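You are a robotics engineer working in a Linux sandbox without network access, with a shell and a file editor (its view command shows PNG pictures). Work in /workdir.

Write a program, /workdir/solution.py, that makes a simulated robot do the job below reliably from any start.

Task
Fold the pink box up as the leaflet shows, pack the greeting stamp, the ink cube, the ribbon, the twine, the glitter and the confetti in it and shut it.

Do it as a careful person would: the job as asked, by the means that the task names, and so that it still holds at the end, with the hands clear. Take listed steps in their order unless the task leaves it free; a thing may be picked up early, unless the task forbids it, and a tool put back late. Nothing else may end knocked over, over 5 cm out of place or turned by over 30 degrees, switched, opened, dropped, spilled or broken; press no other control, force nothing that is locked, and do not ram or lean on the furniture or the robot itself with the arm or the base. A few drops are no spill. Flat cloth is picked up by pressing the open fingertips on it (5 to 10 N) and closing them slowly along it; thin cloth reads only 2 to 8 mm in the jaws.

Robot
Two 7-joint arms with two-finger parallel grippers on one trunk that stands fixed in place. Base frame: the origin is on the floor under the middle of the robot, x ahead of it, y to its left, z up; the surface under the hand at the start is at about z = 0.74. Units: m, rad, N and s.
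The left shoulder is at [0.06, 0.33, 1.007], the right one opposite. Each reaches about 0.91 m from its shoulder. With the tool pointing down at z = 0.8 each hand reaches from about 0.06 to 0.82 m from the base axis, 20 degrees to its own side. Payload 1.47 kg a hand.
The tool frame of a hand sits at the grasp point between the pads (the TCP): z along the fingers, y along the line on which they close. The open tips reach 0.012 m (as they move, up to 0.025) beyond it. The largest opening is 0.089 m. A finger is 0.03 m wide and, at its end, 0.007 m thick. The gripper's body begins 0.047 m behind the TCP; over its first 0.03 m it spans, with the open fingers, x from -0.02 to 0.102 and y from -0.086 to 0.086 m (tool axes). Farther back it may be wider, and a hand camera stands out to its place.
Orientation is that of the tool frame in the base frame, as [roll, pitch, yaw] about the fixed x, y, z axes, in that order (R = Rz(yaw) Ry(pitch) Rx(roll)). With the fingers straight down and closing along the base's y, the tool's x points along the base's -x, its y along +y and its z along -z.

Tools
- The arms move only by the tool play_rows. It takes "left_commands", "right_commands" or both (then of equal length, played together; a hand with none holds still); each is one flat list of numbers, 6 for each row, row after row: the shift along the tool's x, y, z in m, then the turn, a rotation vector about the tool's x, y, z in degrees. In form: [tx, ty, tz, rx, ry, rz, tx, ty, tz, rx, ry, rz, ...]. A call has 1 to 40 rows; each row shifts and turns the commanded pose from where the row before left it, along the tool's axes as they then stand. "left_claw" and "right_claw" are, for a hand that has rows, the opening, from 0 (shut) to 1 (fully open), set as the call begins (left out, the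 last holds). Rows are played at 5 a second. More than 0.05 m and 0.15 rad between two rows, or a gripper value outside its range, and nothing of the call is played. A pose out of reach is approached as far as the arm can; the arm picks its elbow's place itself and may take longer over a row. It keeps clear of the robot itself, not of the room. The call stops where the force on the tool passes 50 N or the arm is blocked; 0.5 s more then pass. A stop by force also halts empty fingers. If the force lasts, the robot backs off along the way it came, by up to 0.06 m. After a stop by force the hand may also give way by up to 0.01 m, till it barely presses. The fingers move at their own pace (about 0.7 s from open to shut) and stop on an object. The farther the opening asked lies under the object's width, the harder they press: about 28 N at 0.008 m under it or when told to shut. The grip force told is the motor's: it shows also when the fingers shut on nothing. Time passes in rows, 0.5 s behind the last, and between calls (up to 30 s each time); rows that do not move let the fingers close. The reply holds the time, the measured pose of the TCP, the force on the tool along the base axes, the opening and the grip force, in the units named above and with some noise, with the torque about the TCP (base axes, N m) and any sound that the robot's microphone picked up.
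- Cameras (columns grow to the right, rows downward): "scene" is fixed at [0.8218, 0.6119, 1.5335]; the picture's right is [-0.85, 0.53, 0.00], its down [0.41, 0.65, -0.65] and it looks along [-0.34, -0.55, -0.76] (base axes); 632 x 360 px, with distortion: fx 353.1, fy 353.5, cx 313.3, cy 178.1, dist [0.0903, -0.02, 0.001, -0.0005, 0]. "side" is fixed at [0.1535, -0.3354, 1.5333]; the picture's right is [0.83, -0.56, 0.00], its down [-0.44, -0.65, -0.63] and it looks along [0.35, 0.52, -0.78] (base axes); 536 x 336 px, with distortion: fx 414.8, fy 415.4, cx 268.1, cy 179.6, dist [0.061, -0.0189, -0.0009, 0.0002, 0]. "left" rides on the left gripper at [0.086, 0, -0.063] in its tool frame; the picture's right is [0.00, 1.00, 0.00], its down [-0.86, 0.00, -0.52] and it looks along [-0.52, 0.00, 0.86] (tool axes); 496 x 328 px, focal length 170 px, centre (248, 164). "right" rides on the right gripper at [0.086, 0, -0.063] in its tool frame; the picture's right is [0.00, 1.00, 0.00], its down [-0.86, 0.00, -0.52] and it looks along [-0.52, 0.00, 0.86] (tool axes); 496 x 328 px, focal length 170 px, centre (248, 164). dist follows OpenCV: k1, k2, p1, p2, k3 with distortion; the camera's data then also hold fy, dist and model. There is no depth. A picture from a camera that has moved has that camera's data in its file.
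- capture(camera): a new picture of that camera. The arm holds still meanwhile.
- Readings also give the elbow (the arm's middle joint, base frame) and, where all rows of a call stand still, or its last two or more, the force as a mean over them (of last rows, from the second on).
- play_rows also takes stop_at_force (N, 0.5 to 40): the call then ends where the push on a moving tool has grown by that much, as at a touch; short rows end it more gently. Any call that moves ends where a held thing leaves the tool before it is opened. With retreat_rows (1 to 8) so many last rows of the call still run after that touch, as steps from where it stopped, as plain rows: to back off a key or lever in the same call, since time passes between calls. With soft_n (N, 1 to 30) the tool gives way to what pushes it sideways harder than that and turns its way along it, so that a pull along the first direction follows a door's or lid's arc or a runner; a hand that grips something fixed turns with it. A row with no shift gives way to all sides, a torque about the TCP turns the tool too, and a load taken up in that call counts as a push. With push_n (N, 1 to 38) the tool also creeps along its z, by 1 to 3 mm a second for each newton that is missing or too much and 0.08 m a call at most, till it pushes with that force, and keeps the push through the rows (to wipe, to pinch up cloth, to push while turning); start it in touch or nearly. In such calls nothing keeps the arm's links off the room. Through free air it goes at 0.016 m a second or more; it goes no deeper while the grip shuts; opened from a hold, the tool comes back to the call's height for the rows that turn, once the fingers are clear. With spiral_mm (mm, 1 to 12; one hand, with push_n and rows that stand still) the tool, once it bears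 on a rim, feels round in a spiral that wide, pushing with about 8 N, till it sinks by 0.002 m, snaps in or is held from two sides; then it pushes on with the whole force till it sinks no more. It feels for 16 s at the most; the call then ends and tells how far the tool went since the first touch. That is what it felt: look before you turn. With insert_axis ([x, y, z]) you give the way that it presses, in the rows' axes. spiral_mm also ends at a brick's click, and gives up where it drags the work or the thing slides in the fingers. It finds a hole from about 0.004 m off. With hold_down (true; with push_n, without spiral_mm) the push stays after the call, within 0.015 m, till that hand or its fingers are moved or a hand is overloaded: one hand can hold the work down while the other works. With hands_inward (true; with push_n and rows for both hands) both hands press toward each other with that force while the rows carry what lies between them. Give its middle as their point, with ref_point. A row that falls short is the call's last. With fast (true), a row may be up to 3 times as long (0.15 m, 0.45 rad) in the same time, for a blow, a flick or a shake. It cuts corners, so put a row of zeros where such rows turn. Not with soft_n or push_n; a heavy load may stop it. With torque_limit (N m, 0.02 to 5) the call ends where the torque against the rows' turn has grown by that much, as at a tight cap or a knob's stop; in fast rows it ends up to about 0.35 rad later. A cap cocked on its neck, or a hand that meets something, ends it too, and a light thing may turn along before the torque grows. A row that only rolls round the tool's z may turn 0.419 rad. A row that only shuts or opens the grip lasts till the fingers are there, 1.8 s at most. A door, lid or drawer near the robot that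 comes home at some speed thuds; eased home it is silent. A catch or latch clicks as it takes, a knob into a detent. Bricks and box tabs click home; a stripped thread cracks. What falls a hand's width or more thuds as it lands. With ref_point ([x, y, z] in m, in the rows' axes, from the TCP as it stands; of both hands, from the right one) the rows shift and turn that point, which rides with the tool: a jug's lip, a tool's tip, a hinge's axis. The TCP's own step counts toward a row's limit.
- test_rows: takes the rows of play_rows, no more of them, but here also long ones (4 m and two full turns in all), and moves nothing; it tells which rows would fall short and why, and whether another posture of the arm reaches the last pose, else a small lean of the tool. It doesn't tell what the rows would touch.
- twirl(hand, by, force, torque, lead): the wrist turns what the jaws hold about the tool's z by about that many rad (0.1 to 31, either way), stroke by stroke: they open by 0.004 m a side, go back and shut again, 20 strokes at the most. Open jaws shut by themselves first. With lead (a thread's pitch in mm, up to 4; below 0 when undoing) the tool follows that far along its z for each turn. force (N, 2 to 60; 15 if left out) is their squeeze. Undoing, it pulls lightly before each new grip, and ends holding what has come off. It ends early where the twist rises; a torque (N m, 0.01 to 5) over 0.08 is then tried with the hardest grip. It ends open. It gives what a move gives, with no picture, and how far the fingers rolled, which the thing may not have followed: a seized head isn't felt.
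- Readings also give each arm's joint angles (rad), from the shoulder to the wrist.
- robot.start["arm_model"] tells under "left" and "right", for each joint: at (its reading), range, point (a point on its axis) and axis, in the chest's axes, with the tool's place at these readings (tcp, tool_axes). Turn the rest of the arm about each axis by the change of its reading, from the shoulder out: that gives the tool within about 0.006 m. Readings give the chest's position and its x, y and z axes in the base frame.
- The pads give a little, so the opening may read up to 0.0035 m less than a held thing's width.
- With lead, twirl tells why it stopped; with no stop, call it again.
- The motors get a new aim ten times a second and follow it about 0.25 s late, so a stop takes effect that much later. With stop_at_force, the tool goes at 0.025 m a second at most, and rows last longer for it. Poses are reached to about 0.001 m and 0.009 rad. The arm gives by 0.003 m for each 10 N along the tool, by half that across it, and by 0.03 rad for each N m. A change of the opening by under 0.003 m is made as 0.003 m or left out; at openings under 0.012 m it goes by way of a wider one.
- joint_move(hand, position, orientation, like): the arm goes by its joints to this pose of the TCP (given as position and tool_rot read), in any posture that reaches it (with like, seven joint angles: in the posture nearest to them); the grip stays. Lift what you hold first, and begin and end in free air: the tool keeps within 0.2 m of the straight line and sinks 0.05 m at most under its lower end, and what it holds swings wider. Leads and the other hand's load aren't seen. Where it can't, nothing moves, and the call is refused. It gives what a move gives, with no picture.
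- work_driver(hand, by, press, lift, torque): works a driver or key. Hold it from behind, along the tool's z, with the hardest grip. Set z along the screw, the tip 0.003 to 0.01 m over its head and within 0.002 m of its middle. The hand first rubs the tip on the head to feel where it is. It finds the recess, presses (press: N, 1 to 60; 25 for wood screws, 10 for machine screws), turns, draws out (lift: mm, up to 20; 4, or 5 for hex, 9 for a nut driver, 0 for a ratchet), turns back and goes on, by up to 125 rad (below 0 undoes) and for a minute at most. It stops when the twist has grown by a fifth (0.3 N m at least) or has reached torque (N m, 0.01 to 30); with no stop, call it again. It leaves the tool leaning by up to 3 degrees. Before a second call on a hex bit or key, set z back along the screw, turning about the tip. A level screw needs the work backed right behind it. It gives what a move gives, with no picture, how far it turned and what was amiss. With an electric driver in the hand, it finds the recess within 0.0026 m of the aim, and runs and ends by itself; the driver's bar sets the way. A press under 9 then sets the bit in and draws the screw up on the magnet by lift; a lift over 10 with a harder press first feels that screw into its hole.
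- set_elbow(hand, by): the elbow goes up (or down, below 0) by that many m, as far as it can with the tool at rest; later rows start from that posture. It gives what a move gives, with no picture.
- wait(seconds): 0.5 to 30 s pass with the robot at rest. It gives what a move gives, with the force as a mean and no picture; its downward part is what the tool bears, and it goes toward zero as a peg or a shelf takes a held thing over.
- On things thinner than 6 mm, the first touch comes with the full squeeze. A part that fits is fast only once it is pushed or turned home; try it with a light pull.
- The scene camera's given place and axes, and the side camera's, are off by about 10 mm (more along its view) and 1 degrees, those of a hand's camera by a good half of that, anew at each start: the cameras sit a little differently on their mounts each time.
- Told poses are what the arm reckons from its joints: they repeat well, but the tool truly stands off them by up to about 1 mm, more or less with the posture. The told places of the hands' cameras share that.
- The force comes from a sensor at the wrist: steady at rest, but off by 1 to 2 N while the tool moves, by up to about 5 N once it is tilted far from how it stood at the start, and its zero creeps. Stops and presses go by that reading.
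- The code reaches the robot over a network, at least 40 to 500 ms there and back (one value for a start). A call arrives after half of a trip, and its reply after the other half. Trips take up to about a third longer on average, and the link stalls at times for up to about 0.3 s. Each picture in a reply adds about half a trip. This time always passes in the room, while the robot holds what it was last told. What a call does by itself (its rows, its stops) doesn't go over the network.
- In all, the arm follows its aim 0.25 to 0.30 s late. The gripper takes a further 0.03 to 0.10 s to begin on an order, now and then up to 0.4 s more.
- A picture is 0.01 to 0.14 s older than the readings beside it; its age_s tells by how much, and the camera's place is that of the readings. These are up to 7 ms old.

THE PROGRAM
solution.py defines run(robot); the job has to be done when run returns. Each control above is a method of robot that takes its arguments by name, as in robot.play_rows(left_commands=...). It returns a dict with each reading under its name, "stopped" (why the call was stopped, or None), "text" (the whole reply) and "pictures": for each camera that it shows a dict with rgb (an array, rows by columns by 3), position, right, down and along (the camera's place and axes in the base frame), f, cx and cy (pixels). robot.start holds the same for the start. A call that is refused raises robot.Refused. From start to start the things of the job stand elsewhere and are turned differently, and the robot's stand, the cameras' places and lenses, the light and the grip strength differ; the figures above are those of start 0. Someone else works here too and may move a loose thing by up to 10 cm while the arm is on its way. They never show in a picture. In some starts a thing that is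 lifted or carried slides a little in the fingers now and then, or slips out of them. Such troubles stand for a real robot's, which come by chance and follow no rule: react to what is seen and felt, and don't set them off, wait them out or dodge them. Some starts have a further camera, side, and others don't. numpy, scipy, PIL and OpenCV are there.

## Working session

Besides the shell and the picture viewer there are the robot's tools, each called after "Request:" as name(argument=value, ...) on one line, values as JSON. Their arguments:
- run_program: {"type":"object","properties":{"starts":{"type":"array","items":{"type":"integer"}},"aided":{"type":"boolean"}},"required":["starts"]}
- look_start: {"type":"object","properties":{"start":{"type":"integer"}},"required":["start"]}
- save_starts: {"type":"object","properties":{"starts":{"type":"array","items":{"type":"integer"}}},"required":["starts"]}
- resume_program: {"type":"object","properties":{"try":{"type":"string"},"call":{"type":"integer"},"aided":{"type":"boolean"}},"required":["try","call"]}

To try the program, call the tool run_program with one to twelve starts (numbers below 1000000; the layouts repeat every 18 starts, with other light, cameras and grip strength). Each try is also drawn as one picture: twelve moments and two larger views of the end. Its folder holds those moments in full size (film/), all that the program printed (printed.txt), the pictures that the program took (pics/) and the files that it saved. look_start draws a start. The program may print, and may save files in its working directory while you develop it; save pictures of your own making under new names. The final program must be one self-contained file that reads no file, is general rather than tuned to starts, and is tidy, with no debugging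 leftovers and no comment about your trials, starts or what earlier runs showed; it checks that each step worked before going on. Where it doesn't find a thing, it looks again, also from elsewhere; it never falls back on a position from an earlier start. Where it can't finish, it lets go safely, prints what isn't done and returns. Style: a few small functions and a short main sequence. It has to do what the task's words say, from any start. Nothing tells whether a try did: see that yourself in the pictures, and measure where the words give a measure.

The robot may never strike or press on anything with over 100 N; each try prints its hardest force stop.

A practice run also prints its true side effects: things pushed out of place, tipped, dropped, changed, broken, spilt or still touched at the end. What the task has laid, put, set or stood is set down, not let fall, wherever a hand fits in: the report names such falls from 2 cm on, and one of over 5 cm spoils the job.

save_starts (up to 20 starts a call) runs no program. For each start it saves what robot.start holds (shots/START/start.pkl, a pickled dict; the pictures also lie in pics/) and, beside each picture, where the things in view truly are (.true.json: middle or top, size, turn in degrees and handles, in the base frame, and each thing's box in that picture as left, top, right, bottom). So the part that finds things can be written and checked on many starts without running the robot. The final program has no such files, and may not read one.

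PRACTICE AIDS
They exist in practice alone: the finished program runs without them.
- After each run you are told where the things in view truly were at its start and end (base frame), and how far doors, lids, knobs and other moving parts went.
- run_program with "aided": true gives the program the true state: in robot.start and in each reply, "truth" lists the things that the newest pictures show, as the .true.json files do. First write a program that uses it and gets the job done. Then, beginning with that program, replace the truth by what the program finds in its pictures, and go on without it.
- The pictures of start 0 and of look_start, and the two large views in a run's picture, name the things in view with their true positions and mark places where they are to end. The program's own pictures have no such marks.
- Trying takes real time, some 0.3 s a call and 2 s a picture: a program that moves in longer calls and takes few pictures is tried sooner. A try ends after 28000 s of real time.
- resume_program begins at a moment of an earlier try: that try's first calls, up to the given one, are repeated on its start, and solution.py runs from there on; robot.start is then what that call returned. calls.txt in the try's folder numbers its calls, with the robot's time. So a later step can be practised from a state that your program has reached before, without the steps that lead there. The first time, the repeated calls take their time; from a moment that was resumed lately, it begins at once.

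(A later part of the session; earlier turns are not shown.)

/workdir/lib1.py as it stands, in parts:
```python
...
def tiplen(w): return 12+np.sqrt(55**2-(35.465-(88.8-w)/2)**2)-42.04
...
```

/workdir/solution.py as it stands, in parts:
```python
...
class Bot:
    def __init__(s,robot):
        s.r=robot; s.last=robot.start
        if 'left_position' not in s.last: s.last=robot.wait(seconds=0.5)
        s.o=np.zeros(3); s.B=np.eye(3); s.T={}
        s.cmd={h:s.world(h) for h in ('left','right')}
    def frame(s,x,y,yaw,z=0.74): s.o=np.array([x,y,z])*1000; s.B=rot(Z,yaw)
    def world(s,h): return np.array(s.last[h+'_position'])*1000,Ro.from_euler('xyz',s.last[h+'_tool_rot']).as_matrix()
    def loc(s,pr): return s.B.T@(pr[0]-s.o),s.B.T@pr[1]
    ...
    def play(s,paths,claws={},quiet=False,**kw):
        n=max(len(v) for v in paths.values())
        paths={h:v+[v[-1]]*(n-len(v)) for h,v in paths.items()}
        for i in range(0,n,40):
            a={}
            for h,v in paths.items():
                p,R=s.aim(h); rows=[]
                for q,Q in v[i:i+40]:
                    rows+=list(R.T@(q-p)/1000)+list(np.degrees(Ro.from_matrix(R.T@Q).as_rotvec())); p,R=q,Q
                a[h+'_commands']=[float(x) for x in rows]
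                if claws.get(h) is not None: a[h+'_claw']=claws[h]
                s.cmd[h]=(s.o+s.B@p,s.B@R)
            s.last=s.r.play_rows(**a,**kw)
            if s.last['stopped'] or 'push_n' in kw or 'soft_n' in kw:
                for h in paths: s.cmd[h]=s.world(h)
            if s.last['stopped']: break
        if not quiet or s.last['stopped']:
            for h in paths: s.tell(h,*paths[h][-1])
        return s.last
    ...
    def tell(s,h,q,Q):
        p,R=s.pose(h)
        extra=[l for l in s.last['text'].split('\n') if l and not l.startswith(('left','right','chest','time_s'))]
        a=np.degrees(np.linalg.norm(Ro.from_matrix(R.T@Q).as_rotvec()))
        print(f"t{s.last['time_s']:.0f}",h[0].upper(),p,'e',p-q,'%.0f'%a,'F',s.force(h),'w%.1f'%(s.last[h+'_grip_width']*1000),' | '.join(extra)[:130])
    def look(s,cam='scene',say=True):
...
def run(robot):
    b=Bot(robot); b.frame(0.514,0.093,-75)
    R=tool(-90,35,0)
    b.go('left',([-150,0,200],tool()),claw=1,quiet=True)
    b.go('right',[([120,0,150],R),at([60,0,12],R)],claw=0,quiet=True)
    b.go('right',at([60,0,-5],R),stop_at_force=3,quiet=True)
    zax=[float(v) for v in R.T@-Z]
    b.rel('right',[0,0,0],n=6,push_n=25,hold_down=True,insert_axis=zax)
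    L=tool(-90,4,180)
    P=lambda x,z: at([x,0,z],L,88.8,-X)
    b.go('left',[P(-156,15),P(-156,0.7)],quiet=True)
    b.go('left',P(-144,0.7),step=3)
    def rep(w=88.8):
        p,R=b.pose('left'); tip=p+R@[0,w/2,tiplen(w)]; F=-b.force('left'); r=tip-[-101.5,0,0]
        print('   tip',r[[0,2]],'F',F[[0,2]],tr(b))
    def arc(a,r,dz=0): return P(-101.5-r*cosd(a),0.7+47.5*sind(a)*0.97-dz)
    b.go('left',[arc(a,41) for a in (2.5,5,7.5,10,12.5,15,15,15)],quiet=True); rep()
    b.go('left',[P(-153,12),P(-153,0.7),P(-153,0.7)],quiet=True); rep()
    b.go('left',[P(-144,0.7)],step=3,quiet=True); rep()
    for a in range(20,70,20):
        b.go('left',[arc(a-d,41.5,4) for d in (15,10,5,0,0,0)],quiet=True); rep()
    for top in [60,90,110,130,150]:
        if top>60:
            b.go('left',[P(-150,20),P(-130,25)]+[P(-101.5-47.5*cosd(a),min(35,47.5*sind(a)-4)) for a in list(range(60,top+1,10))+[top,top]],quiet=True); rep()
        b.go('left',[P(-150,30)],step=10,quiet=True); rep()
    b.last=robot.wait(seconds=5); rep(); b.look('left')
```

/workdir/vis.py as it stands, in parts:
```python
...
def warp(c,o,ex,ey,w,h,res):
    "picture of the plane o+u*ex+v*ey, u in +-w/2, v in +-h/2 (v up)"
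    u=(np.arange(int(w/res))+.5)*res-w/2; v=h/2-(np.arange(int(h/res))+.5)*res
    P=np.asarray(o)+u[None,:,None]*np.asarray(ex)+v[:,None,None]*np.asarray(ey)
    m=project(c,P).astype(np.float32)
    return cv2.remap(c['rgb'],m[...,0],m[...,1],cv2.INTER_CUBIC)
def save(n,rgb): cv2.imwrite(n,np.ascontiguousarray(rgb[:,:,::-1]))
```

```bash
cd /workdir
python3 -c "
from vis import *
ims=[]
for i in range(18):
    s=pickle.load(open(f'shots/{i}/start.pkl','rb'))
    ws=[]
    for c in ['scene','side','left','right']:
        c=s['pictures'][c]; w=warp(c,[0.6,0.15,0.74],[0,-1,0],[1,0,0],1.24,0.9,0.004).astype(float); 
        g=w.sum(2); w[g<90]=np.nan; ws.append(w)
    im=np.nan_to_num(np.nanmedian(ws,0)).astype(np.uint8)
    im=np.ascontiguousarray(im)
    for x in [0.3,0.5,0.7,0.9]: cv2.line(im,(0,int((1.05-x)/.004)),(8,int((1.05-x)/.004)),(0,255,0))
    for y in [-0.2,0,0.2,0.4,0.6]: cv2.line(im,(int((0.77-y)/.004),0),(int((0.77-y)/.004),8),(0,255,0))
    t=np.radians(-75); P=np.array([[-149,-122],[-98,-122],[-98,-167],[98,-167],[98,-122],[149,-122],[149,116],[135,225],[85,275],[-85,275],[-135,225],[-149,116]])/1000@np.array([[np.cos(t),np.sin(t)],[-np.sin(t),np.cos(t)]])+[0.40,0.2]
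    cv2.polylines(im,[np.int32(np.c_[(0.77-P[:,1])/.004,(1.05-P[:,0])/.004])],True,(0,255,0))
    cv2.putText(im,str(i),(3,24),0,0.6,(0,255,0),2); ims.append(im)
save('v/a.png',np.vstack([np.hstack(ims[j*6:j*6+6]) for j in range(3)]))
" 2>/dev/null
```

```text
(no output)
```

View /workdir/v/a.png

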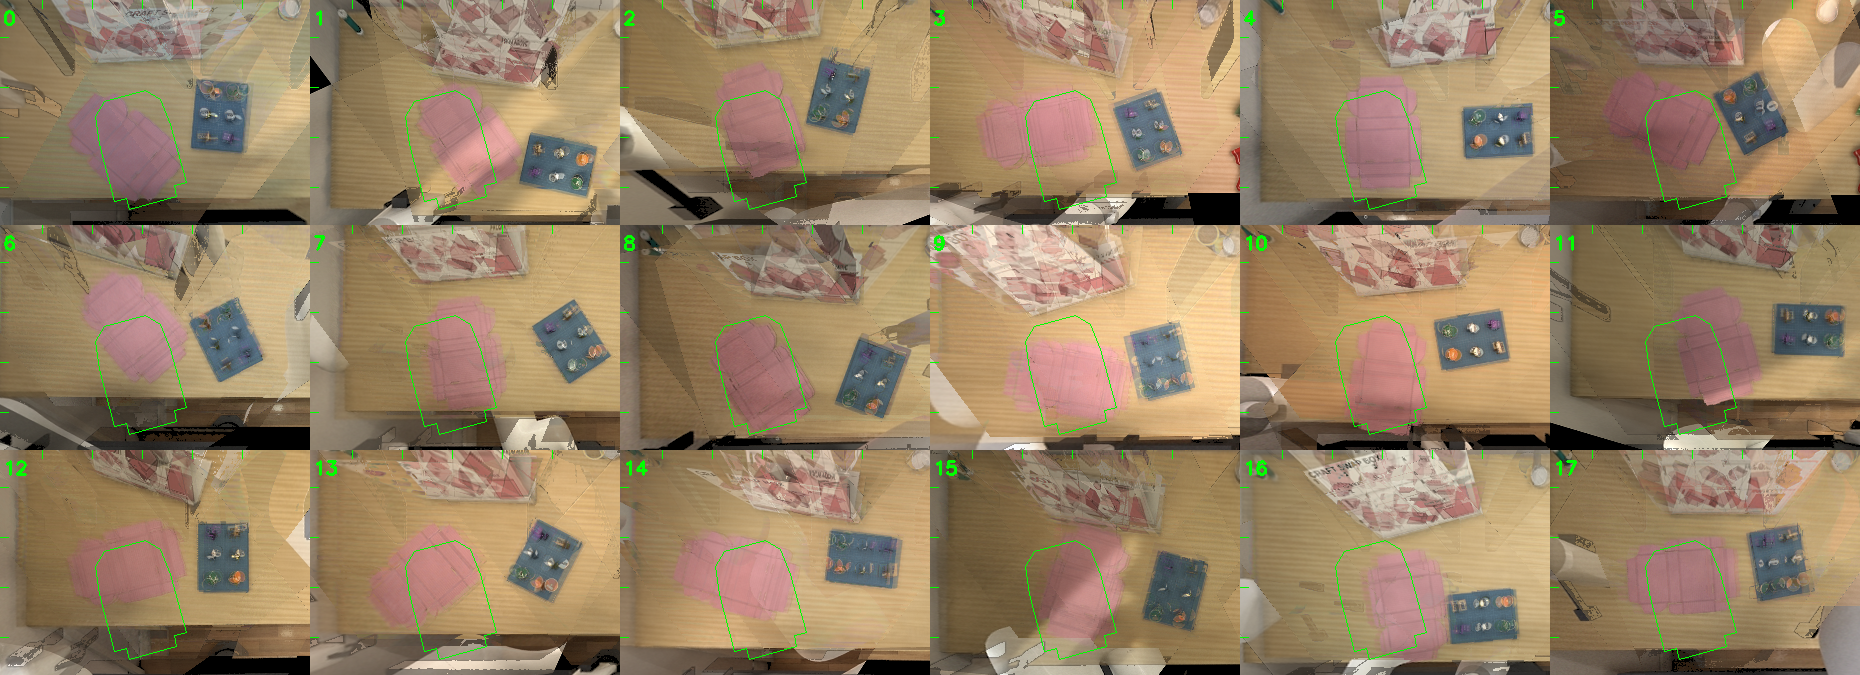

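Request:
save_starts(starts=[22,40,58,76,94,112,130,148])

```text
shots/22: start.pkl, pics/000_scene.true.json, pics/000_right.true.json, pics/000_left.true.json, pics/000_side.true.json
shots/40: start.pkl, pics/000_scene.true.json, pics/000_right.true.json, pics/000_left.true.json, pics/000_side.true.json
shots/58: start.pkl, pics/000_scene.true.json, pics/000_right.true.json, pics/000_left.true.json, pics/000_side.true.json
shots/76: start.pkl, pics/000_scene.true.json, pics/000_right.true.json, pics/000_left.true.json, pics/000_side.true.json
shots/94: start.pkl, pics/000_scene.true.json, pics/000_right.true.json, pics/000_left.true.json, pics/000_side.true.json
shots/112: start.pkl, pics/000_scene.true.json, pics/000_right.true.json, pics/000_left.true.json, pics/000_side.true.json
shots/130: start.pkl, pics/000_scene.true.json, pics/000_right.true.json, pics/000_left.true.json, pics/000_side.true.json
shots/148: start.pkl, pics/000_scene.true.json, pics/000_right.true.json, pics/000_left.true.json, pics/000_side.true.json
```

```bash
cd /workdir; python3 -c "
from vis import *
import glob
for i in [22,40,58,76,94,112,130,148]:
    s=pickle.load(open(f'shots/{i}/start.pkl','rb'))
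    T={t['name']:t for f in glob.glob(f'shots/{i}/pics/*.true.json') for t in json.load(open(f))['things']}
    print(i,T['pink box']['centre'],T['pink box']['yaw'],T['ribbon']['centre'],[(c,s['pictures'][c]['position'].round(2).tolist(),s['pictures'][c]['f']) for c in ('scene','side') if c in s['pictures']])
"
```

```text
22 [0.463, 0.192, 0.741] -88.0 [0.472, -0.178, 0.757] [('scene', [0.87, -0.65, 1.45], 435.2), ('side', [0.23, -1.07, 1.54], 470.6)]
40 [0.463, 0.192, 0.741] -88.0 [0.472, -0.178, 0.757] [('scene', [0.03, 0.61, 1.34], 414.4), ('side', [0.41, -0.78, 1.4], 470.6)]
58 [0.463, 0.192, 0.741] -88.0 [0.472, -0.178, 0.757] [('scene', [0.06, 0.63, 1.35], 367.2), ('side', [0.33, -1.1, 1.53], 470.6)]
76 [0.463, 0.192, 0.741] -88.0 [0.472, -0.178, 0.757] [('scene', [0.0, 0.59, 1.34], 424.6), ('side', [0.44, -0.81, 1.34], 470.6)]
94 [0.463, 0.192, 0.741] -88.0 [0.472, -0.178, 0.757] [('scene', [0.77, -0.57, 1.58], 397.4), ('side', [0.24, 0.55, 1.55], 337.1)]
112 [0.463, 0.192, 0.741] -88.0 [0.472, -0.178, 0.757] [('scene', [0.18, -1.19, 2.03], 477.7), ('side', [0.19, 0.56, 1.52], 366.3)]
130 [0.463, 0.192, 0.741] -88.0 [0.472, -0.178, 0.757] [('scene', [0.7, -0.64, 1.54], 400.7), ('side', [-0.06, -1.11, 2.02], 470.6)]
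148 [0.463, 0.192, 0.741] -88.0 [0.472, -0.178, 0.757] [('scene', [-0.13, -0.9, 2.16], 477.7), ('side', [0.9, -0.66, 1.42], 440.4)]
```

```bash
cd /workdir; cat > mock.py <<'E'
"""Dry run: ideal motion, hand-hand clearance, rough IK."""
import numpy as np, pickle, json, glob, sys, runpy
from scipy.spatial.transform import Rotation as Ro
def tiplen(w): return 12+np.sqrt(55**2-(35.465-(88.8-w)/2)**2)-42.04
def hand_boxes(w):
    L=tiplen(w); B=[]
    for s in (1,-1):
        B.append(((0,s*(w/2+3.5),L-12),(15,3.5,12))); B.append(((0,s*(w/2+6),L-34),(15,6,10)))
        B.append(((0,s*(w/2+14),L-49),(17,14,7))); B.append(((0,s*(w/2+22),L-68),(19,20,12)))
    B+= [((0,0,-85),(22,max(52,w/2+28),18)),((0,0,-120),(38,50,35)),((0,0,-215),(48,48,65)),((88,0,-66),(17,22,18)),((55,0,-95),(25,6,18))]
    return np.array([b[0] for b in B],float),np.array([b[1] for b in B],float)
G=np.array([[a,b,c] for a in(-1,0,1) for b in (-1,0,1) for c in (-1,0,1)])
def hand_pts(p,R,w):
    c,h=hand_boxes(w); return p+(c[:,None]+G*h[:,None]).reshape(-1,3)@R.T
def hand_dist(P,p,R,w):
    c,h=hand_boxes(w); q=np.abs(((P-p)@R)[:,None]-c)-h
    return (np.linalg.norm(np.maximum(q,0),axis=2)+np.minimum(q.max(2),0)).min()
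class Arm:
    def __init__(s,m,chest):
        s.q0=np.array(m['at']); s.q=s.q0.copy(); s.pt=np.array(m['point'])+chest; s.ax=np.array(m['axis']); s.ax/=np.linalg.norm(s.ax,axis=1)[:,None]
        s.tcp=np.array(m['tcp'])+chest; s.R=np.array(m['tool_axes']).T; s.rng=np.array(m['range'])
    def fk(s,q):
        R=np.eye(3); t=np.zeros(3); P=[];A=[]
        for i in range(7):
            p=R@s.pt[i]+t; a=R@s.ax[i]; P.append(p); A.append(a)
            Q=Ro.from_rotvec(a*(q[i]-s.q0[i])).as_matrix(); R=Q@R; t=Q@(t-p)+p
        return R@s.tcp+t,R@s.R,np.array(P),np.array(A)
    def jac(s,q):
        p,R,P,A=s.fk(q); return np.vstack([np.cross(A,p-P).T,A.T])
    def ik(s,p,R,n=12):
        for it in range(n):
            x,Q,P,A=s.fk(s.q); e=np.r_[p-x,0.2*Ro.from_matrix(R@Q.T).as_rotvec()]
            if np.linalg.norm(e)<3e-4 and it>0: break
            J=np.vstack([np.cross(A,x-P).T,0.2*A.T]); Ji=J.T@np.linalg.inv(J@J.T+2e-4*np.eye(6))
            mid=s.rng.mean(1); u=(s.q-mid)/(s.rng[:,1]-mid)
            up=np.zeros(7); up[:3]=np.cross(A[:3],P[3]-P[:3])[:,2]
            s.q=np.clip(s.q+np.clip(Ji@e+(np.eye(7)-Ji@J)@(-0.1*u**7+0.3*up),-0.3,0.3),s.rng[:,0],s.rng[:,1])
        return np.linalg.norm(e)*1000
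class Mock:
    class Refused(Exception): pass
    mock=True
    def __init__(s,n):
        s.start=pickle.load(open(f'shots/{n}/start.pkl','rb'))
        s.truth=list({t['name']:t for f in glob.glob(f'shots/{n}/pics/*.true.json') for t in json.load(open(f))['things']}.values())
        s.start['truth']=s.truth; s.t=0; s.n=0
        s.P={h:(np.array(s.start[h+'_position']),Ro.from_euler('xyz',s.start[h+'_tool_rot']).as_matrix()) for h in('left','right')}
        s.w={'left':88.8,'right':88.8}; s.arm={h:Arm(s.start['arm_model'][h],np.array(s.start['chest position'])) for h in s.P}
    def reply(s,stopped=None):
        r={'time_s':s.t,'stopped':stopped,'text':'','truth':s.truth,'pictures':s.start['pictures']}
        for h,(p,R) in s.P.items():
            r.update({h+'_position':list(p),h+'_tool_rot':list(Ro.from_matrix(R).as_euler('xyz')),h+'_force':[0,0,0],h+'_torque':[0,0,0],h+'_grip_width':s.w[h]/1000,h+'_finger_force':0,h+'_joint angles':list(s.arm[h].q)})
        return r
    def play_rows(s,**k):
        s.n+=1
        rows={h:np.reshape(k[h+'_commands'],(-1,6)) for h in s.P if h+'_commands' in k}; n=len(next(iter(rows.values()))); assert n<=40
        for h in rows:
            if h+'_claw' in k: s.w[h]=88.8*k[h+'_claw']
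            assert np.linalg.norm(rows[h][:,:3],axis=1).max()<=0.05 and np.radians(np.linalg.norm(rows[h][:,3:],axis=1).max())<=0.15
        md=1e9; me=0; stop=None; mz=1e9
        for i in range(n):
            for h in rows:
                p,R=s.P[h]; p=p+R@rows[h][i,:3]; R=R@Ro.from_rotvec(np.radians(rows[h][i,3:])).as_matrix()
                pts=hand_pts(p*1000,R,s.w[h]); z=pts[:,2].min()-740
                if 'stop_at_force' in k and z<0: p=p-[0,0,z/1000]; stop='force'; z=0
                mz=min(mz,pts[np.abs(((pts-p*1000)@R)[:,2])>30][:,2].min()-740)
                s.P[h]=(p,R); me=max(me,s.arm[h].ik(p,R))
            (p,R),(q,Q)=s.P['left'],s.P['right']
            md=min(md,hand_dist(hand_pts(p*1000,R,s.w['left']),q*1000,Q,s.w['right']),hand_dist(hand_pts(q*1000,Q,s.w['right']),p*1000,R,s.w['left']))
            s.t+=0.2
            if stop: break
        s.t+=0.75
        if md<15 or me>2 or mz<8: print(f'   !! call {s.n}: hands {md:.0f} ik {me:.0f} bodyz {mz:.0f}',[(h,s.arm[h].q.round(1).tolist()) for h in rows] if me>2 else '')
        return s.reply(stop)
    def capture(s,camera): s.n+=1; return s.reply()
    def wait(s,seconds): s.n+=1; s.t+=seconds; return s.reply()
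    def test_rows(s,**k): return {'text':'every row is in reach'}
if __name__=='__main__':
    m=Mock(int(sys.argv[1])); runpy.run_path(sys.argv[2] if len(sys.argv)>2 else 'solution.py')['run'](m); print('sim time',m.t,'calls',m.n)
E
cat > lib2.py <<'E'
import numpy as np, cv2
from scipy.spatial.transform import Rotation as Ro
np.set_printoptions(precision=1,suppress=True,linewidth=200)
def rot(axis,deg): 
    a=np.asarray(axis,float); return Ro.from_rotvec(a/np.linalg.norm(a)*np.radians(deg)).as_matrix()
X,Y,Z=np.eye(3)
def sind(a): return np.sin(np.radians(a))
def cosd(a): return np.cos(np.radians(a))
def tool(cam=-90,lean=0,to=0):
    "box frame: camera side heading cam, wrist leaning by lean toward heading to"
    return rot([-sind(to),cosd(to),0],lean)@rot(Z,cam)@np.diag([1.,-1,-1])
def tiplen(w): return 12+np.sqrt(55**2-(35.465-(88.8-w)/2)**2)-42.04
def at(pt,R,w=0,side=None,dx=0):
    "TCP pose that puts a fingertip (pad edge; the finger toward direction side) at pt"
    sg=0 if side is None else np.sign(R[:,1]@np.asarray(side,float))
    return (np.asarray(pt,float)-R@np.array([dx,sg*w/2,tiplen(w)]),R)
HAND={-1:'left',1:'right'}
SHOULDER={'left':np.array([60,330,1007.]),'right':np.array([60,-330,1007.])}
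LOG=open('log.txt','w')
def log(*a): print(*a,file=LOG,flush=True)
class Bot:
    def __init__(s,robot,n=0):
        s.r=robot; s.last=robot.start; s.n=n; s.mock=getattr(robot.__class__,'mock',False)
        if 'left_position' not in s.last: s.last=robot.wait(seconds=0.5); s.n+=1
        s.o=np.zeros(3); s.B=np.eye(3); s.T={}; s.ang={}
        s.cmd={h:s.world(h) for h in ('left','right')}; s.tr()
    def frame(s,x,y,yaw,z=0.74): s.o=np.array([x,y,z])*1000; s.B=rot(Z,yaw)
    def refit(s):
        t=s.T['pink box']; a=t['yaw']; c=np.array(t['centre'])*1000; es=[]
        for n,k in (('left side',180),('right side',0),('front wall',-90),('back wall',90)):
            if 'pink box '+n in s.now:
                d=np.array(s.T['pink box '+n]['pivot'])*1000-c; es.append((np.degrees(np.arctan2(d[1],d[0]))-k-a+180)%360-180)
        s.frame(c[0]/1000,c[1]/1000,a+np.clip(np.mean(es or [0]),-0.5,0.5))
    def world(s,h): return np.array(s.last[h+'_position'])*1000,Ro.from_euler('xyz',s.last[h+'_tool_rot']).as_matrix()
    def loc(s,pr): return s.B.T@(pr[0]-s.o),s.B.T@pr[1]
    def pose(s,h): return s.loc(s.world(h))
    def aim(s,h): return s.loc(s.cmd[h])
    def width(s,h): return s.last[h+'_grip_width']*1000
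    def force(s,h): return s.B.T@np.array(s.last[h+'_force'])
    def expand(s,h,poses,step,turn):
        p,R=s.aim(h); out=[]
        if isinstance(poses,tuple): poses=[poses]
        for q,Q in poses:
            q=p if q is None else np.asarray(q,float); Q=R if Q is None else Q; w=Ro.from_matrix(R.T@Q).as_rotvec()
            n=max(1,int(np.ceil(max(np.linalg.norm(q-p)/step,np.linalg.norm(w)/turn)-1e-6)))
            out+=[(p+(q-p)*i/n,R@Ro.from_rotvec(w*i/n).as_matrix()) for i in range(1,n+1)]
            p,R=q,Q
        return out
    def play(s,paths,claws={},**kw):
        n=max(len(v) for v in paths.values())
        paths={h:v+[v[-1]]*(n-len(v)) for h,v in paths.items()}
        for i in range(0,n,40):
            a={}
            for h,v in paths.items():
                p,R=s.aim(h); rows=[]
                for q,Q in v[i:i+40]:
                    rows+=list(R.T@(q-p)/1000)+list(np.degrees(Ro.from_matrix(R.T@Q).as_rotvec())); p,R=q,Q
                a[h+'_commands']=[float(x) for x in rows]
                if claws.get(h) is not None: a[h+'_claw']=float(np.clip(claws[h]/88.8,0,1))
                s.cmd[h]=(s.o+s.B@p,s.B@R)
            s.last=s.r.play_rows(**a,**kw); s.n+=1
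            if s.last['stopped'] or 'soft_n' in kw:
                for h in paths: s.cmd[h]=s.world(h)
            if s.last['stopped']: break
        for h in paths: s.tell(h,*paths[h][-1])
        return s.last
    def go(s,h,poses,w=None,step=45,turn=0.145,**kw):
        return s.play({h:s.expand(h,poses,step,turn)},{h:w},**kw)
    def both(s,poses,w={},step=45,turn=0.145,**kw):
        return s.play({h:s.expand(h,v,step,turn) for h,v in poses.items()},w,**kw)
    def rel(s,h,d,w=None,n=1,**kw):
        p,R=s.aim(h)
        return s.play({h:[(p+np.array(d)*(i+1)/n,R) for i in range(n)]},{h:w},**kw)
    def tr(s,r=None):
        r=r or s.last; o=[]; s.now=set()
        for t in sorted(r.get('truth',[]),key=lambda t:t['name']):
            s.T[t['name']]=t; s.now.add(t['name'])
            if 'now' in t:
                k=''.join(w[0] for w in t['name'].split()[2:]); s.ang[k]=t['now']
                if abs(t['now'])>1: o.append('%s=%.0f'%(k,t['now']))
            if t['name']=='pink box': o.append('[%.0f %.0f %.0f|%.0f %s]'%(*(s.B.T@(np.array(t['centre'])*1000-s.o)),t['yaw'],t['tilt'] or ''))
        return ' '.join(o)
    def tell(s,h,q,Q):
        p,R=s.pose(h)
        extra=[l[:70] for l in s.last['text'].split('\n') if l and not l.startswith(('left','right','chest','time_s')) and 'changed by as much' not in l]
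        a=np.degrees(np.linalg.norm(Ro.from_matrix(R.T@Q).as_rotvec())); f=lambda v:','.join('%.0f'%x for x in v)
        log(f"{s.n}",h[0].upper(),f(p+R[:,2]*tiplen(s.width(h))),('e'+f(p-q) if np.linalg.norm(p-q)>2 else '')+(' a%.0f'%a if a>2 else ''),'F'+f(s.force(h)),'w%.0f'%s.width(h),s.tr(),'STOP' if s.last['stopped'] else '',' | '.join(extra))
    def look(s,cam='scene'):
        r=s.r.capture(camera=cam); s.n+=1; log(s.n,'LOOK',cam,s.tr(r))
        return r['pictures'][cam]
def hold(b,h,pt,R,f=28):
    "press shut fingers on the card at pt"
    p=np.array([pt[0],pt[1],0.])
    b.go(h,[at(p+[0,0,75],R),at(p+[0,0,14],R)],w=0)
    b.go(h,at(p+[0,0,-6],R),stop_at_force=3)
    d=b.B.T@(SHOULDER[h]-b.world(h)[0]); d[2]=0; r=np.linalg.norm(d)
    b.rel(h,d/r*(2+6*r/650)*f/28+[0,0,-f*0.45],n=3)
    b.rel(h,[0,0,0],n=3,push_n=f,hold_down=True,insert_axis=[float(v) for v in R.T@-Z])
    b.refit()
def unhold(b,h,up=80):
    b.cmd[h]=b.world(h)
    b.rel(h,[0,0,25],n=2); b.cmd[h]=b.world(h)
    p,R=b.aim(h); b.go(h,(p+[0,0,up-10],R)); b.refit()
E
cat > f1.py <<'E'
def side(b,s):
    h,o=HAND[s],HAND[-s]; out=90-90*s
    R=tool(-90,4,out); W=60
    P=lambda x,z: at([s*x,0,z],R,W,s*X)
    b.go(h,[P(160,120)],w=W)
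    hold(b,o,(-s*45,0),tool(-90,28,180-out))
    b.go(h,[P(156,8)]); b.go(h,P(156,-6),stop_at_force=2)
    p,_=b.pose(h); z0=p[2]-P(156,0)[0][2]+0.5
    b.go(h,[P(156,z0),P(143,z0)],step=4)
    F=s*b.force(h)[0]; r=41.5-(11-F)/1.7*(not b.mock)
    log('z0',z0,'F',F,'r',r)
    arc=lambda a,r: P(101.5+r*cosd(a),z0+r*sind(a)+2*min(a/10,1))
    b.go(h,[arc(a,r) for a in (0,2.5,5,8,12,16,20,25,30,36,42,50,60)])
    b.go(h,[P(112,34),P(101.5,32),P(90,33),P(80,33),P(72,31)],step=12)
    b.last=b.r.wait(seconds=4); b.n+=1; log(b.tr())
    b.go(h,[P(100,40),P(125,44),P(135,80)],step=15)
def ear(b,s,e,top):
    h=HAND[s]; R=tool(-90); W=88.8
    P=lambda x,y,z=7: at([s*x,e*y,z],R,W,-s*X)
    b.go(h,[P(140,108,80),P(140,108)],w=W)
    b.go(h,[P(115,108),P(100,108),P(85,102)],step=10)
    b.go(h,[P(72,92),P(64,78)],step=10)
    b.go(h,[P(62,65),P(62,52)],step=10)
    b.go(h,[P(66,40),P(74,32)],step=10)
    b.go(h,[P(55,45),P(50,95),P(50,100,80)],step=25)
def run(robot):
    b=Bot(robot); b.refit()
    b.both({'left':at([-160,0,200],tool()),'right':at([160,0,200],tool())})
    side(b,-1)
    unhold(b,'right')
    side(b,1)
    ear(b,1,-1,135); ear(b,1,1,135)
    b.look('right');b.look('scene')
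    unhold(b,'left')
E
cat lib2.py f1.py > solution.py; python3 mock.py 22; cat log.txt | cut -c1-60 | head -20
```

```text
   !! call 1: hands 147 ik 26 bodyz 254 [('left', [0.5, -0.3, -0.5, 2.3, -0.1, 1.1, -3.0]), ('right', [-1.4, -1.1, 1.4, 1.6, 1.1, 1.7, 3.1])]
   !! call 2: hands 150 ik 5 bodyz 173 [('left', [0.7, -0.2, -0.7, 2.4, -0.0, 0.8, -3.1])]
   !! call 3: hands 104 ik 24 bodyz 44 [('right', [-1.6, -0.9, 2.1, 1.8, 1.6, 1.0, 2.9])]
   !! call 4: hands 127 ik 0 bodyz -9 
   !! call 7: hands 99 ik 42 bodyz 61 [('left', [0.1, 0.2, -0.1, 2.5, 0.2, 0.5, -3.1])]
   !! call 8: hands 98 ik 20 bodyz 59 [('left', [-0.3, 0.2, 0.3, 2.5, 0.0, 0.4, -3.1])]
   !! call 13: hands 36 ik 26 bodyz 88 [('left', [-0.9, -0.0, 1.0, 2.5, 0.2, 0.7, -3.1])]
   !! call 16: hands 69 ik 30 bodyz 127 [('right', [-1.4, -1.0, 1.7, 1.7, 1.1, 1.4, 3.1])]
   !! call 17: hands 104 ik 106 bodyz 44 [('left', [-1.3, 0.6, 1.2, 2.5, -0.3, 0.4, -3.0])]
   !! call 18: hands 127 ik 0 bodyz -9 
   !! call 21: hands 94 ik 26 bodyz 61 [('right', [-1.4, -1.1, 1.9, 1.8, 1.2, 1.2, 3.1])]
   !! call 22: hands 94 ik 22 bodyz 59 [('right', [-1.4, -1.1, 1.9, 1.8, 1.2, 1.1, 3.1])]
   !! call 23: hands 81 ik 27 bodyz 54 [('right', [-1.4, -1.1, 1.9, 1.8, 1.2, 1.2, 3.1])]
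   !! call 24: hands 68 ik 37 bodyz 54 [('right', [-1.4, -1.2, 1.8, 1.7, 1.3, 1.3, 3.1])]
   !! call 25: hands 17 ik 58 bodyz 84 [('right', [-1.5, -1.3, 1.8, 1.5, 1.3, 1.4, 3.1])]
   !! call 27: hands 32 ik 51 bodyz 88 [('right', [-1.4, -1.1, 1.7, 1.7, 1.2, 1.4, 3.1])]
   !! call 28: hands 105 ik 28 bodyz 49 [('right', [-1.1, -1.0, 1.8, 2.2, 1.2, 1.0, 3.1])]
   !! call 29: hands 98 ik 37 bodyz 49 [('right', [-1.1, -1.1, 1.8, 2.0, 1.3, 1.2, 3.1])]
   !! call 30: hands 67 ik 42 bodyz 49 [('right', [-1.2, -1.2, 1.8, 1.9, 1.3, 1.2, 3.1])]
   !! call 31: hands 56 ik 41 bodyz 49 [('right', [-1.3, -1.2, 1.8, 1.8, 1.3, 1.2, 3.1])]
   !! call 32: hands 58 ik 39 bodyz 49 [('right', [-1.3, -1.2, 1.9, 1.8, 1.3, 1.2, 3.1])]
   !! call 33: hands 49 ik 51 bodyz 49 [('right', [-1.1, -1.2, 1.6, 1.9, 1.3, 1.4, 3.1])]
   !! call 34: hands 80 ik 41 bodyz 49 [('right', [-1.8, -1.2, 2.0, 1.5, 1.2, 1.2, 3.1])]
   !! call 35: hands 105 ik 35 bodyz 49 [('right', [-1.8, -1.3, 1.9, 1.3, 1.3, 1.3, 3.1])]
   !! call 36: hands 74 ik 41 bodyz 49 [('right', [-1.7, -1.3, 1.9, 1.4, 1.3, 1.3, 3.1])]
   !! call 37: hands 59 ik 40 bodyz 49 [('right', [-1.6, -1.3, 1.9, 1.5, 1.3, 1.3, 3.1])]
   !! call 38: hands 59 ik 38 bodyz 49 [('right', [-1.5, -1.3, 1.9, 1.6, 1.3, 1.3, 3.1])]
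   !! call 39: hands 50 ik 53 bodyz 49 [('right', [-1.8, -1.3, 1.7, 1.2, 1.3, 1.5, 3.1])]
sim time 73.25000000000027 calls 43
1 L -160,-0,212  F0,0,0 w89 [0 0 1|-88 ]  
1 R 160,-0,212  F0,0,0 w89 [0 0 1|-88 ]  
2 L -130,0,122  F0,0,0 w60 [0 0 1|-88 ]  
3 R 45,-0,14  F0,0,0 w0 [0 0 1|-88 ]  
4 R 45,-0,3 e-0,-0,9 F0,0,0 w0 [0 0 1|-88 ] STOP 
5 R 51,-5,-9  F0,0,0 w0 [0 0 1|-88 ]  
6 R 51,-5,-9  F0,0,0 w0 [0 0 1|-88 ]  
7 L -126,0,10  F0,0,0 w60 [0 0 1|-88 ]  
8 L -126,0,3 e0,0,6 F0,0,0 w60 [0 0 1|-88 ] STOP 
9 L -113,0,3  F0,0,0 w60 [0 0 1|-88 ]  
z0 0.9882953162088342 F -0.0 r 41.5
10 L -92,0,41  F0,0,0 w60 [0 0 1|-88 ]  
11 L -42,0,33  F0,0,0 w60 [0 0 1|-88 ]  
[0 0 1|-88 ]
13 L -105,0,82  F0,0,0 w60 [0 0 1|-88 ]  
14 R 51,-5,16  F0,0,0 w0 [0 0 1|-88 ]  
15 R 51,-5,86  F0,0,0 w0 [0 0 1|-88 ]  
16 R 130,-0,122  F0,0,0 w60 [0 0 1|-88 ]  
17 L -45,0,14  F0,0,0 w0 [0 0 1|-88 ]  
18 L -45,0,3 e0,0,9 F0,0,0 w0 [0 0 1|-88 ] STOP 
```

```bash
cd /workdir; python3 -c "
import pickle,numpy as np
np.set_printoptions(precision=1,suppress=True,linewidth=200)
for i in list(range(18))+[22,40,58,76,94]:
    s=pickle.load(open(f'shots/{i}/start.pkl','rb'))
    print(i,np.array(s['left_joint angles']),np.array(s['right_joint angles']),np.round(np.array(s['left_position'])*100),np.round(np.array(s['right_position'])*100))
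"
```

```text
0 [ 0.7 -0.4 -0.3  2.1 -0.1  1.4 -2.7] [ 1.7 -0.4 -1.3  2.1 -0.4  1.2 -2.5] [ 41.  21. 108.] [ 49. -21.  98.]
1 [ 0.4  0.1  0.2  1.9 -0.   1.2 -2.5] [-1.1 -0.3  0.8  2.   0.2  1.3  2.7] [46.  3. 99.] [ 47. -44. 105.]
2 [ 0.9 -0.2 -0.4  2.  -0.1  1.2 -2.6] [ 1.4 -0.6 -0.8  2.2 -0.4  1.4 -2.4] [ 44.  13. 102.] [ 42. -20. 103.]
3 [ 0.7 -0.2 -0.2  2.  -0.1  1.3 -2.7] [ 1.5 -0.3 -0.9  2.1 -0.2  1.2 -2.5] [ 43.  16. 105.] [ 44. -14. 101.]
4 [ 0.6 -0.2  0.1  1.9  0.   1.4 -2.5] [ 1.3 -0.8 -0.7  2.2 -0.5  1.6 -2.4] [ 39.   5. 107.] [ 37. -28. 108.]
5 [ 1.9 -0.9 -1.4  1.7 -0.8  1.6 -2.6] [ 1.4 -0.4 -0.9  2.1 -0.3  1.3 -2.5] [ 57.  35. 102.] [ 43. -16. 102.]
6 [ 1.6 -0.5 -1.2  2.1 -0.5  1.2 -2.5] [ 1.4 -0.6 -0.8  2.2 -0.4  1.4 -2.4] [48. 23. 98.] [ 41. -22. 102.]
7 [ 0.5 -0.1  0.1  2.   0.   1.2 -2.6] [ 1.1 -0.5 -0.8  2.1 -0.4  1.4 -2.7] [ 45.   9. 102.] [ 45. -29. 104.]
8 [ 0.4  0.1  0.2  1.7 -0.   1.4 -2.5] [-1.1 -0.4  0.7  2.   0.3  1.4  2.7] [ 46.   2. 106.] [ 44. -39. 107.]
9 [ 0.7 -0.3 -0.1  2.  -0.   1.4 -2.5] [ 1.4 -0.6 -0.8  2.2 -0.5  1.4 -2.4] [ 38.   9. 108.] [ 41. -22. 103.]
10 [ 0.7 -0.2 -0.2  2.  -0.   1.3 -2.6] [ 1.4 -0.6 -0.8  2.1 -0.4  1.4 -2.4] [ 44.  14. 103.] [ 42. -20. 105.]
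11 [ 0.6 -0.1  0.1  1.8  0.   1.4 -2.4] [-1.1 -0.2  0.7  1.9  0.2  1.4  2.8] [ 39.   3. 108.] [ 48. -43. 108.]
12 [ 0.1  0.   0.1  2.  -0.   1.1 -2.9] [ 1.4 -0.6 -0.8  2.1 -0.4  1.5 -2.4] [52. 20. 98.] [ 41. -22. 108.]
13 [ 0.7 -0.2 -0.2  2.1 -0.1  1.3 -2.7] [-0.7 -0.2 -0.1  2.2 -0.   1.2  2.4] [ 43.  16. 104.] [ 35. -61.  99.]
14 [ 0.6 -0.1 -0.   2.  -0.   1.3 -2.6] [ 1.4 -0.6 -0.8  2.1 -0.4  1.4 -2.4] [ 45.  11. 104.] [ 42. -20. 104.]
15 [ 0.5  0.   0.1  1.9 -0.   1.2 -2.5] [-1.1 -0.6  0.8  2.1  0.5  1.5  2.7] [ 46.   6. 101.] [ 43. -32. 106.]
16 [ 0.7 -0.1  0.   1.9  0.   1.4 -2.4] [-1.1 -0.7  0.9  2.2  0.5  1.5  2.7] [ 39.   4. 108.] [ 42. -33. 104.]
17 [ 0.7 -0.2 -0.2  2.  -0.   1.3 -2.6] [-0.9  0.7  1.5  1.7 -0.7  1.4 -2.5] [ 44.  14. 105.] [ 58. -23.  99.]
22 [ 0.4  0.   0.1  1.9 -0.   1.2 -2.7] [-1.3 -0.6  1.   2.1  0.5  1.4  2.6] [ 49.  12. 100.] [ 45. -37. 103.]
40 [ 0.4  0.1  0.2  1.9 -0.   1.1 -2.5] [ 1.3 -0.8 -0.7  2.2 -0.5  1.6 -2.4] [46.  5. 98.] [ 37. -28. 108.]
58 [ 0.5 -0.1  0.   1.9  0.   1.3 -2.6] [ 1.2 -0.8 -0.7  2.2 -0.5  1.6 -2.4] [ 45.  11. 104.] [ 37. -28. 108.]
76 [ 0.4  0.1  0.2  2.  -0.   1.1 -2.5] [ 1.3 -0.7 -0.8  2.1 -0.4  1.5 -2.4] [46.  5. 98.] [ 40. -24. 107.]
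94 [ 0.6 -0.2  0.1  1.9  0.   1.4 -2.5] [ 1.1 -0.7 -0.7  2.2 -0.4  1.5 -2.6] [ 39.   6. 107.] [ 41. -31. 106.]
```

```bash
cd /workdir; python3 - <<'E'
import re
s=open('mock.py').read()
s=s.replace("            up=np.zeros(7); up[:3]=np.cross(A[:3],P[3]-P[:3])[:,2]\n","            up=np.zeros(7)\n").replace("-0.1*u**7+0.3*up","-0.3*u**9")
s=s.replace("    def capture(s,camera)","""    def joint_move(s,hand,position,orientation,like):
        s.n+=1; s.t+=4; R=Ro.from_euler('xyz',orientation).as_matrix(); s.P[hand]=(np.array(position),R); s.arm[hand].q=np.array(like,float)
        e=s.arm[hand].ik(np.array(position),R,60); print('   joint_move',hand,s.arm[hand].q.round(1),'err %.0f'%e); return s.reply()
    def capture(s,camera)""")
s=s.replace("pts[np.abs(((pts-p*1000)@R)[:,2])>30]","pts[((pts-p*1000)@R)[:,2]<-25]")
open('mock.py','w').write(s)
s=open('lib2.py').read()
s=s.replace("    def tr(s,r=None):","""    def jump(s,h,pose,like):
        p,R=s.o+s.B@pose[0],s.B@pose[1]
        s.last=s.r.joint_move(hand=h,position=[float(v) for v in p/1000],orientation=[float(v) for v in Ro.from_matrix(R).as_euler('xyz')],like=like); s.n+=1
        s.cmd[h]=s.world(h); s.tell(h,*pose); s.joints()
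    def joints(s): log('   q',[np.round(s.last[h+'_joint angles'],1).tolist() for h in s.cmd])
    def tr(s,r=None):""")
open('lib2.py','w').write(s)
s=open('f1.py').read()
s=s.replace("tool(-90","tool(90").replace("    b.both({'left':at([-160,0,200],tool()),'right':at([160,0,200],tool())})\n","""    b.jump('left',at([-160,0,220],tool(90)),[-0.9,0.5,1.2,2.2,-0.5,1.2,0.5])
    b.jump('right',at([200,0,220],tool(90)),[-0.3,0.7,1.0,1.8,-0.6,1.2,1.0])
""").replace("    unhold(b,'right')","    b.joints();unhold(b,'right')").replace("    b.look('right')","    b.joints();b.look('right')")
open('f1.py','w').write(s)
E
cat lib2.py f1.py > solution.py; python3 mock.py 22
```

```text
   joint_move left [-1.5 -0.1  1.8  2.3  0.1  1.2 -0.1] err 209
   joint_move right [-0.4  0.4  1.3  1.8 -0.4  1.3  0.9] err 0
   !! call 3: hands 192 ik 193 bodyz 167 [('left', [-1.9, 0.4, 1.9, 2.4, -0.4, 0.9, 0.3])]
sim time 79.10000000000029 calls 44
```

```bash
cd /workdir; python3 - <<'E'
from mock import *
np.set_printoptions(precision=2,suppress=True,linewidth=200)
m=Mock(22); a=m.arm['left']
for i in [0,5,6,12]:
    s=pickle.load(open(f'shots/{i}/start.pkl','rb')); print(a.fk(np.array(s['left_joint angles']))[0],s['left_position'])
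a.q=np.array([-0.9,0.5,1.2,2.2,-0.5,1.2,0.5])
R=np.diag([1.,-1,-1]); p=np.array([0.457,0.352,0.98])
for i in range(8): print(a.ik(p,R,1),a.q)
E
```

```text
[0.41 0.21 1.08] [0.4141, 0.2067, 1.0781]
[0.57 0.35 1.02] [0.572, 0.3455, 1.0162]
[0.48 0.23 0.97] [0.4815, 0.2306, 0.975]
[0.52 0.2  0.98] [0.5187, 0.2, 0.9803]
206.40699929904812 [-1.2   0.2   1.5   2.44 -0.2   1.04  0.2 ]
231.27172298668543 [-1.5  -0.1   1.8   2.36  0.1   1.18 -0.1 ]
227.51394077836432 [-1.2   0.2   1.5   2.36 -0.2   1.1   0.2 ]
208.25258316495 [-1.5  -0.1   1.8   2.33  0.1   1.16 -0.1 ]
217.65926292568494 [-1.2   0.2   1.5   2.36 -0.2   1.09  0.2 ]
207.50447637915707 [-1.5  -0.1   1.8   2.34  0.1   1.15 -0.1 ]
217.93396505723882 [-1.2   0.2   1.5   2.36 -0.2   1.09  0.2 ]
207.64502910717675 [-1.5  -0.1   1.8   2.34  0.1   1.15 -0.1 ]
```

```bash
cd /workdir; python3 - <<'E'
s=open('mock.py').read()
s=s.replace("J@J.T+2e-4*np.eye(6)","J@J.T+(1e-4+e@e)*np.eye(6)").replace("np.clip(Ji@e+(np.eye(7)-Ji@J)@(-0.3*u**9),-0.3,0.3)","Ji@e+(np.eye(7)-Ji@J)@(-0.3*u**9)")
open('mock.py','w').write(s)
E
python3 mock.py 22; grep " q " log.txt
```

```text
   joint_move left [-2.   0.5  2.1  2.2 -0.4  1.2  0.4] err 0
   joint_move right [-0.4  0.4  1.3  1.8 -0.4  1.3  0.9] err 0
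sim time 79.10000000000029 calls 44
   q [[-2.0, 0.5, 2.1, 2.2, -0.4, 1.2, 0.4], [-1.3, -0.6, 1.0, 2.1, 0.5, 1.4, 2.6]]
   q [[-2.0, 0.5, 2.1, 2.2, -0.4, 1.2, 0.4], [-0.4, 0.4, 1.3, 1.8, -0.4, 1.3, 0.9]]
   q [[-1.7, 0.2, 1.7, 2.5, -0.2, 0.7, 0.3], [-0.1, 0.9, 0.9, 1.9, -0.7, 0.3, 1.1]]
   q [[-1.2, 0.6, 1.1, 2.5, -0.2, 0.4, 0.1], [0.2, 1.0, 0.8, 1.2, -0.7, 1.2, 1.0]]
```

Request:
run_program(starts=[22], aided=true)

```text
start 22: the program ran to its end; ended at 88 s after 44 calls; force stops 0; side effects: none; picture: runs/011_start22/film.png
truly, at the start (base frame, m): pink box middle [0.463, 0.192, 0.741], turned -88.0 degrees; greeting stamp middle [0.481, -0.356, 0.757], turned 9.0 degrees; pink box inside top [0.465, 0.192, 0.743], turned -88.0 degrees; ink cube middle [0.571, -0.346, 0.757], turned -5.0 degrees; ribbon middle [0.472, -0.178, 0.757], turned -6.0 degrees; twine middle [0.564, -0.173, 0.757], turned 12.0 degrees; glitter middle [0.474, -0.268, 0.757], turned 10.0 degrees; confetti middle [0.566, -0.263, 0.757], turned -4.0 degrees; pink box right side middle [0.468, 0.067, 0.741], turned to 0.0 degrees (shut 90.0, open 0.0); pink box right back ear middle [0.557, 0.07, 0.741], turned to 0.0 degrees (shut 90.0, open 0.0); pink box back wall middle [0.554, 0.195, 0.741], turned to -0.0 degrees (shut 90.0, open 0.0); pink box right front ear middle [0.375, 0.064, 0.741], turned to -0.0 degrees (shut 90.0, open 0.0); pink box front wall middle [0.373, 0.189, 0.741], turned to -0.0 degrees (shut 90.0, open 0.0); pink box right lid wing middle [0.645, 0.084, 0.741], turned to 0.0 degrees (shut 90.0, open 0.0); pink box wall top middle [0.346, 0.188, 0.741], turned to -0.0 degrees (shut 90.0, open 0.0); pink box lid middle [0.639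, 0.198, 0.741], turned to -0.0 degrees (shut 90.0, open 0.0)
truly, at the end (base frame, m): pink box middle [0.459, 0.19, 0.741], turned -88.0 degrees; greeting stamp middle [0.481, -0.356, 0.757], turned 9.0 degrees; pink box inside top [0.461, 0.19, 0.743], turned -88.0 degrees; ink cube middle [0.571, -0.346, 0.757], turned -5.0 degrees; ribbon middle [0.472, -0.178, 0.757], turned -6.0 degrees; twine middle [0.564, -0.173, 0.757], turned 12.0 degrees; glitter middle [0.474, -0.268, 0.757], turned 10.0 degrees; confetti middle [0.566, -0.263, 0.757], turned -4.0 degrees; pink box right back ear middle [0.533, 0.108, 0.772], turned to 74.8 degrees (shut 90.0, open 0.0); pink box right lid wing middle [0.642, 0.083, 0.742], turned to -0.0 degrees (shut 90.0, open 0.0); pink box right side middle [0.464, 0.081, 0.764], turned to 72.0 degrees (shut 90.0, open 0.0); pink box left side middle [0.454, 0.315, 0.742], turned to 0.1 degrees (shut 90.0, open 0.0); pink box back wall middle [0.55, 0.193, 0.741], turned to 0.0 degrees (shut 90.0, open 0.0); pink box front wall middle [0.369, 0.186, 0.742], turned to 0.0 degrees (shut 90.0, open 0.0); pink box lid middle [0.635, 0.197, 0.742], turned to -0.0 degrees (shut 90.0, open 0.0); pink box left front ear middle [0.362, 0.311, 0.742], turned to 0.0 degrees (shut 90.0, open 0.0)
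truly, parts that move: pink box right side turns from 90 (shut) to 0 (open) degrees: 0 at the start, 0 to 134.6 on the way, 72 at the end; pink box right back ear turns from 90 (shut) to 0 (open) degrees: 0 at the start, -0.7 to 147.8 on the way, 74.8 at the end; pink box back wall turns from 90 (shut) to 0 (open) degrees: -0 at the start, -0 to 0.1 on the way, 0 at the end; pink box right front ear turns from 90 (shut) to 0 (open) degrees: -0 at the start, -0.7 to 148.6 on the way, 75.8 at the end; pink box front wall turns from 90 (shut) to 0 (open) degrees: -0 at the start, -0 to -0 on the way, 0 at the end; pink box right lid wing turns from 90 (shut) to 0 (open) degrees: 0 at the start, 0 to 0 on the way, -0 at the end; pink box wall top turns from 90 (shut) to 0 (open) degrees: -0 at the start, -0 to -0 on the way, -0 at the end; pink box lid turns from 90 (shut) to 0 (open) degrees: -0 at the start, -0 to -0 on the way, -0 at the end
```

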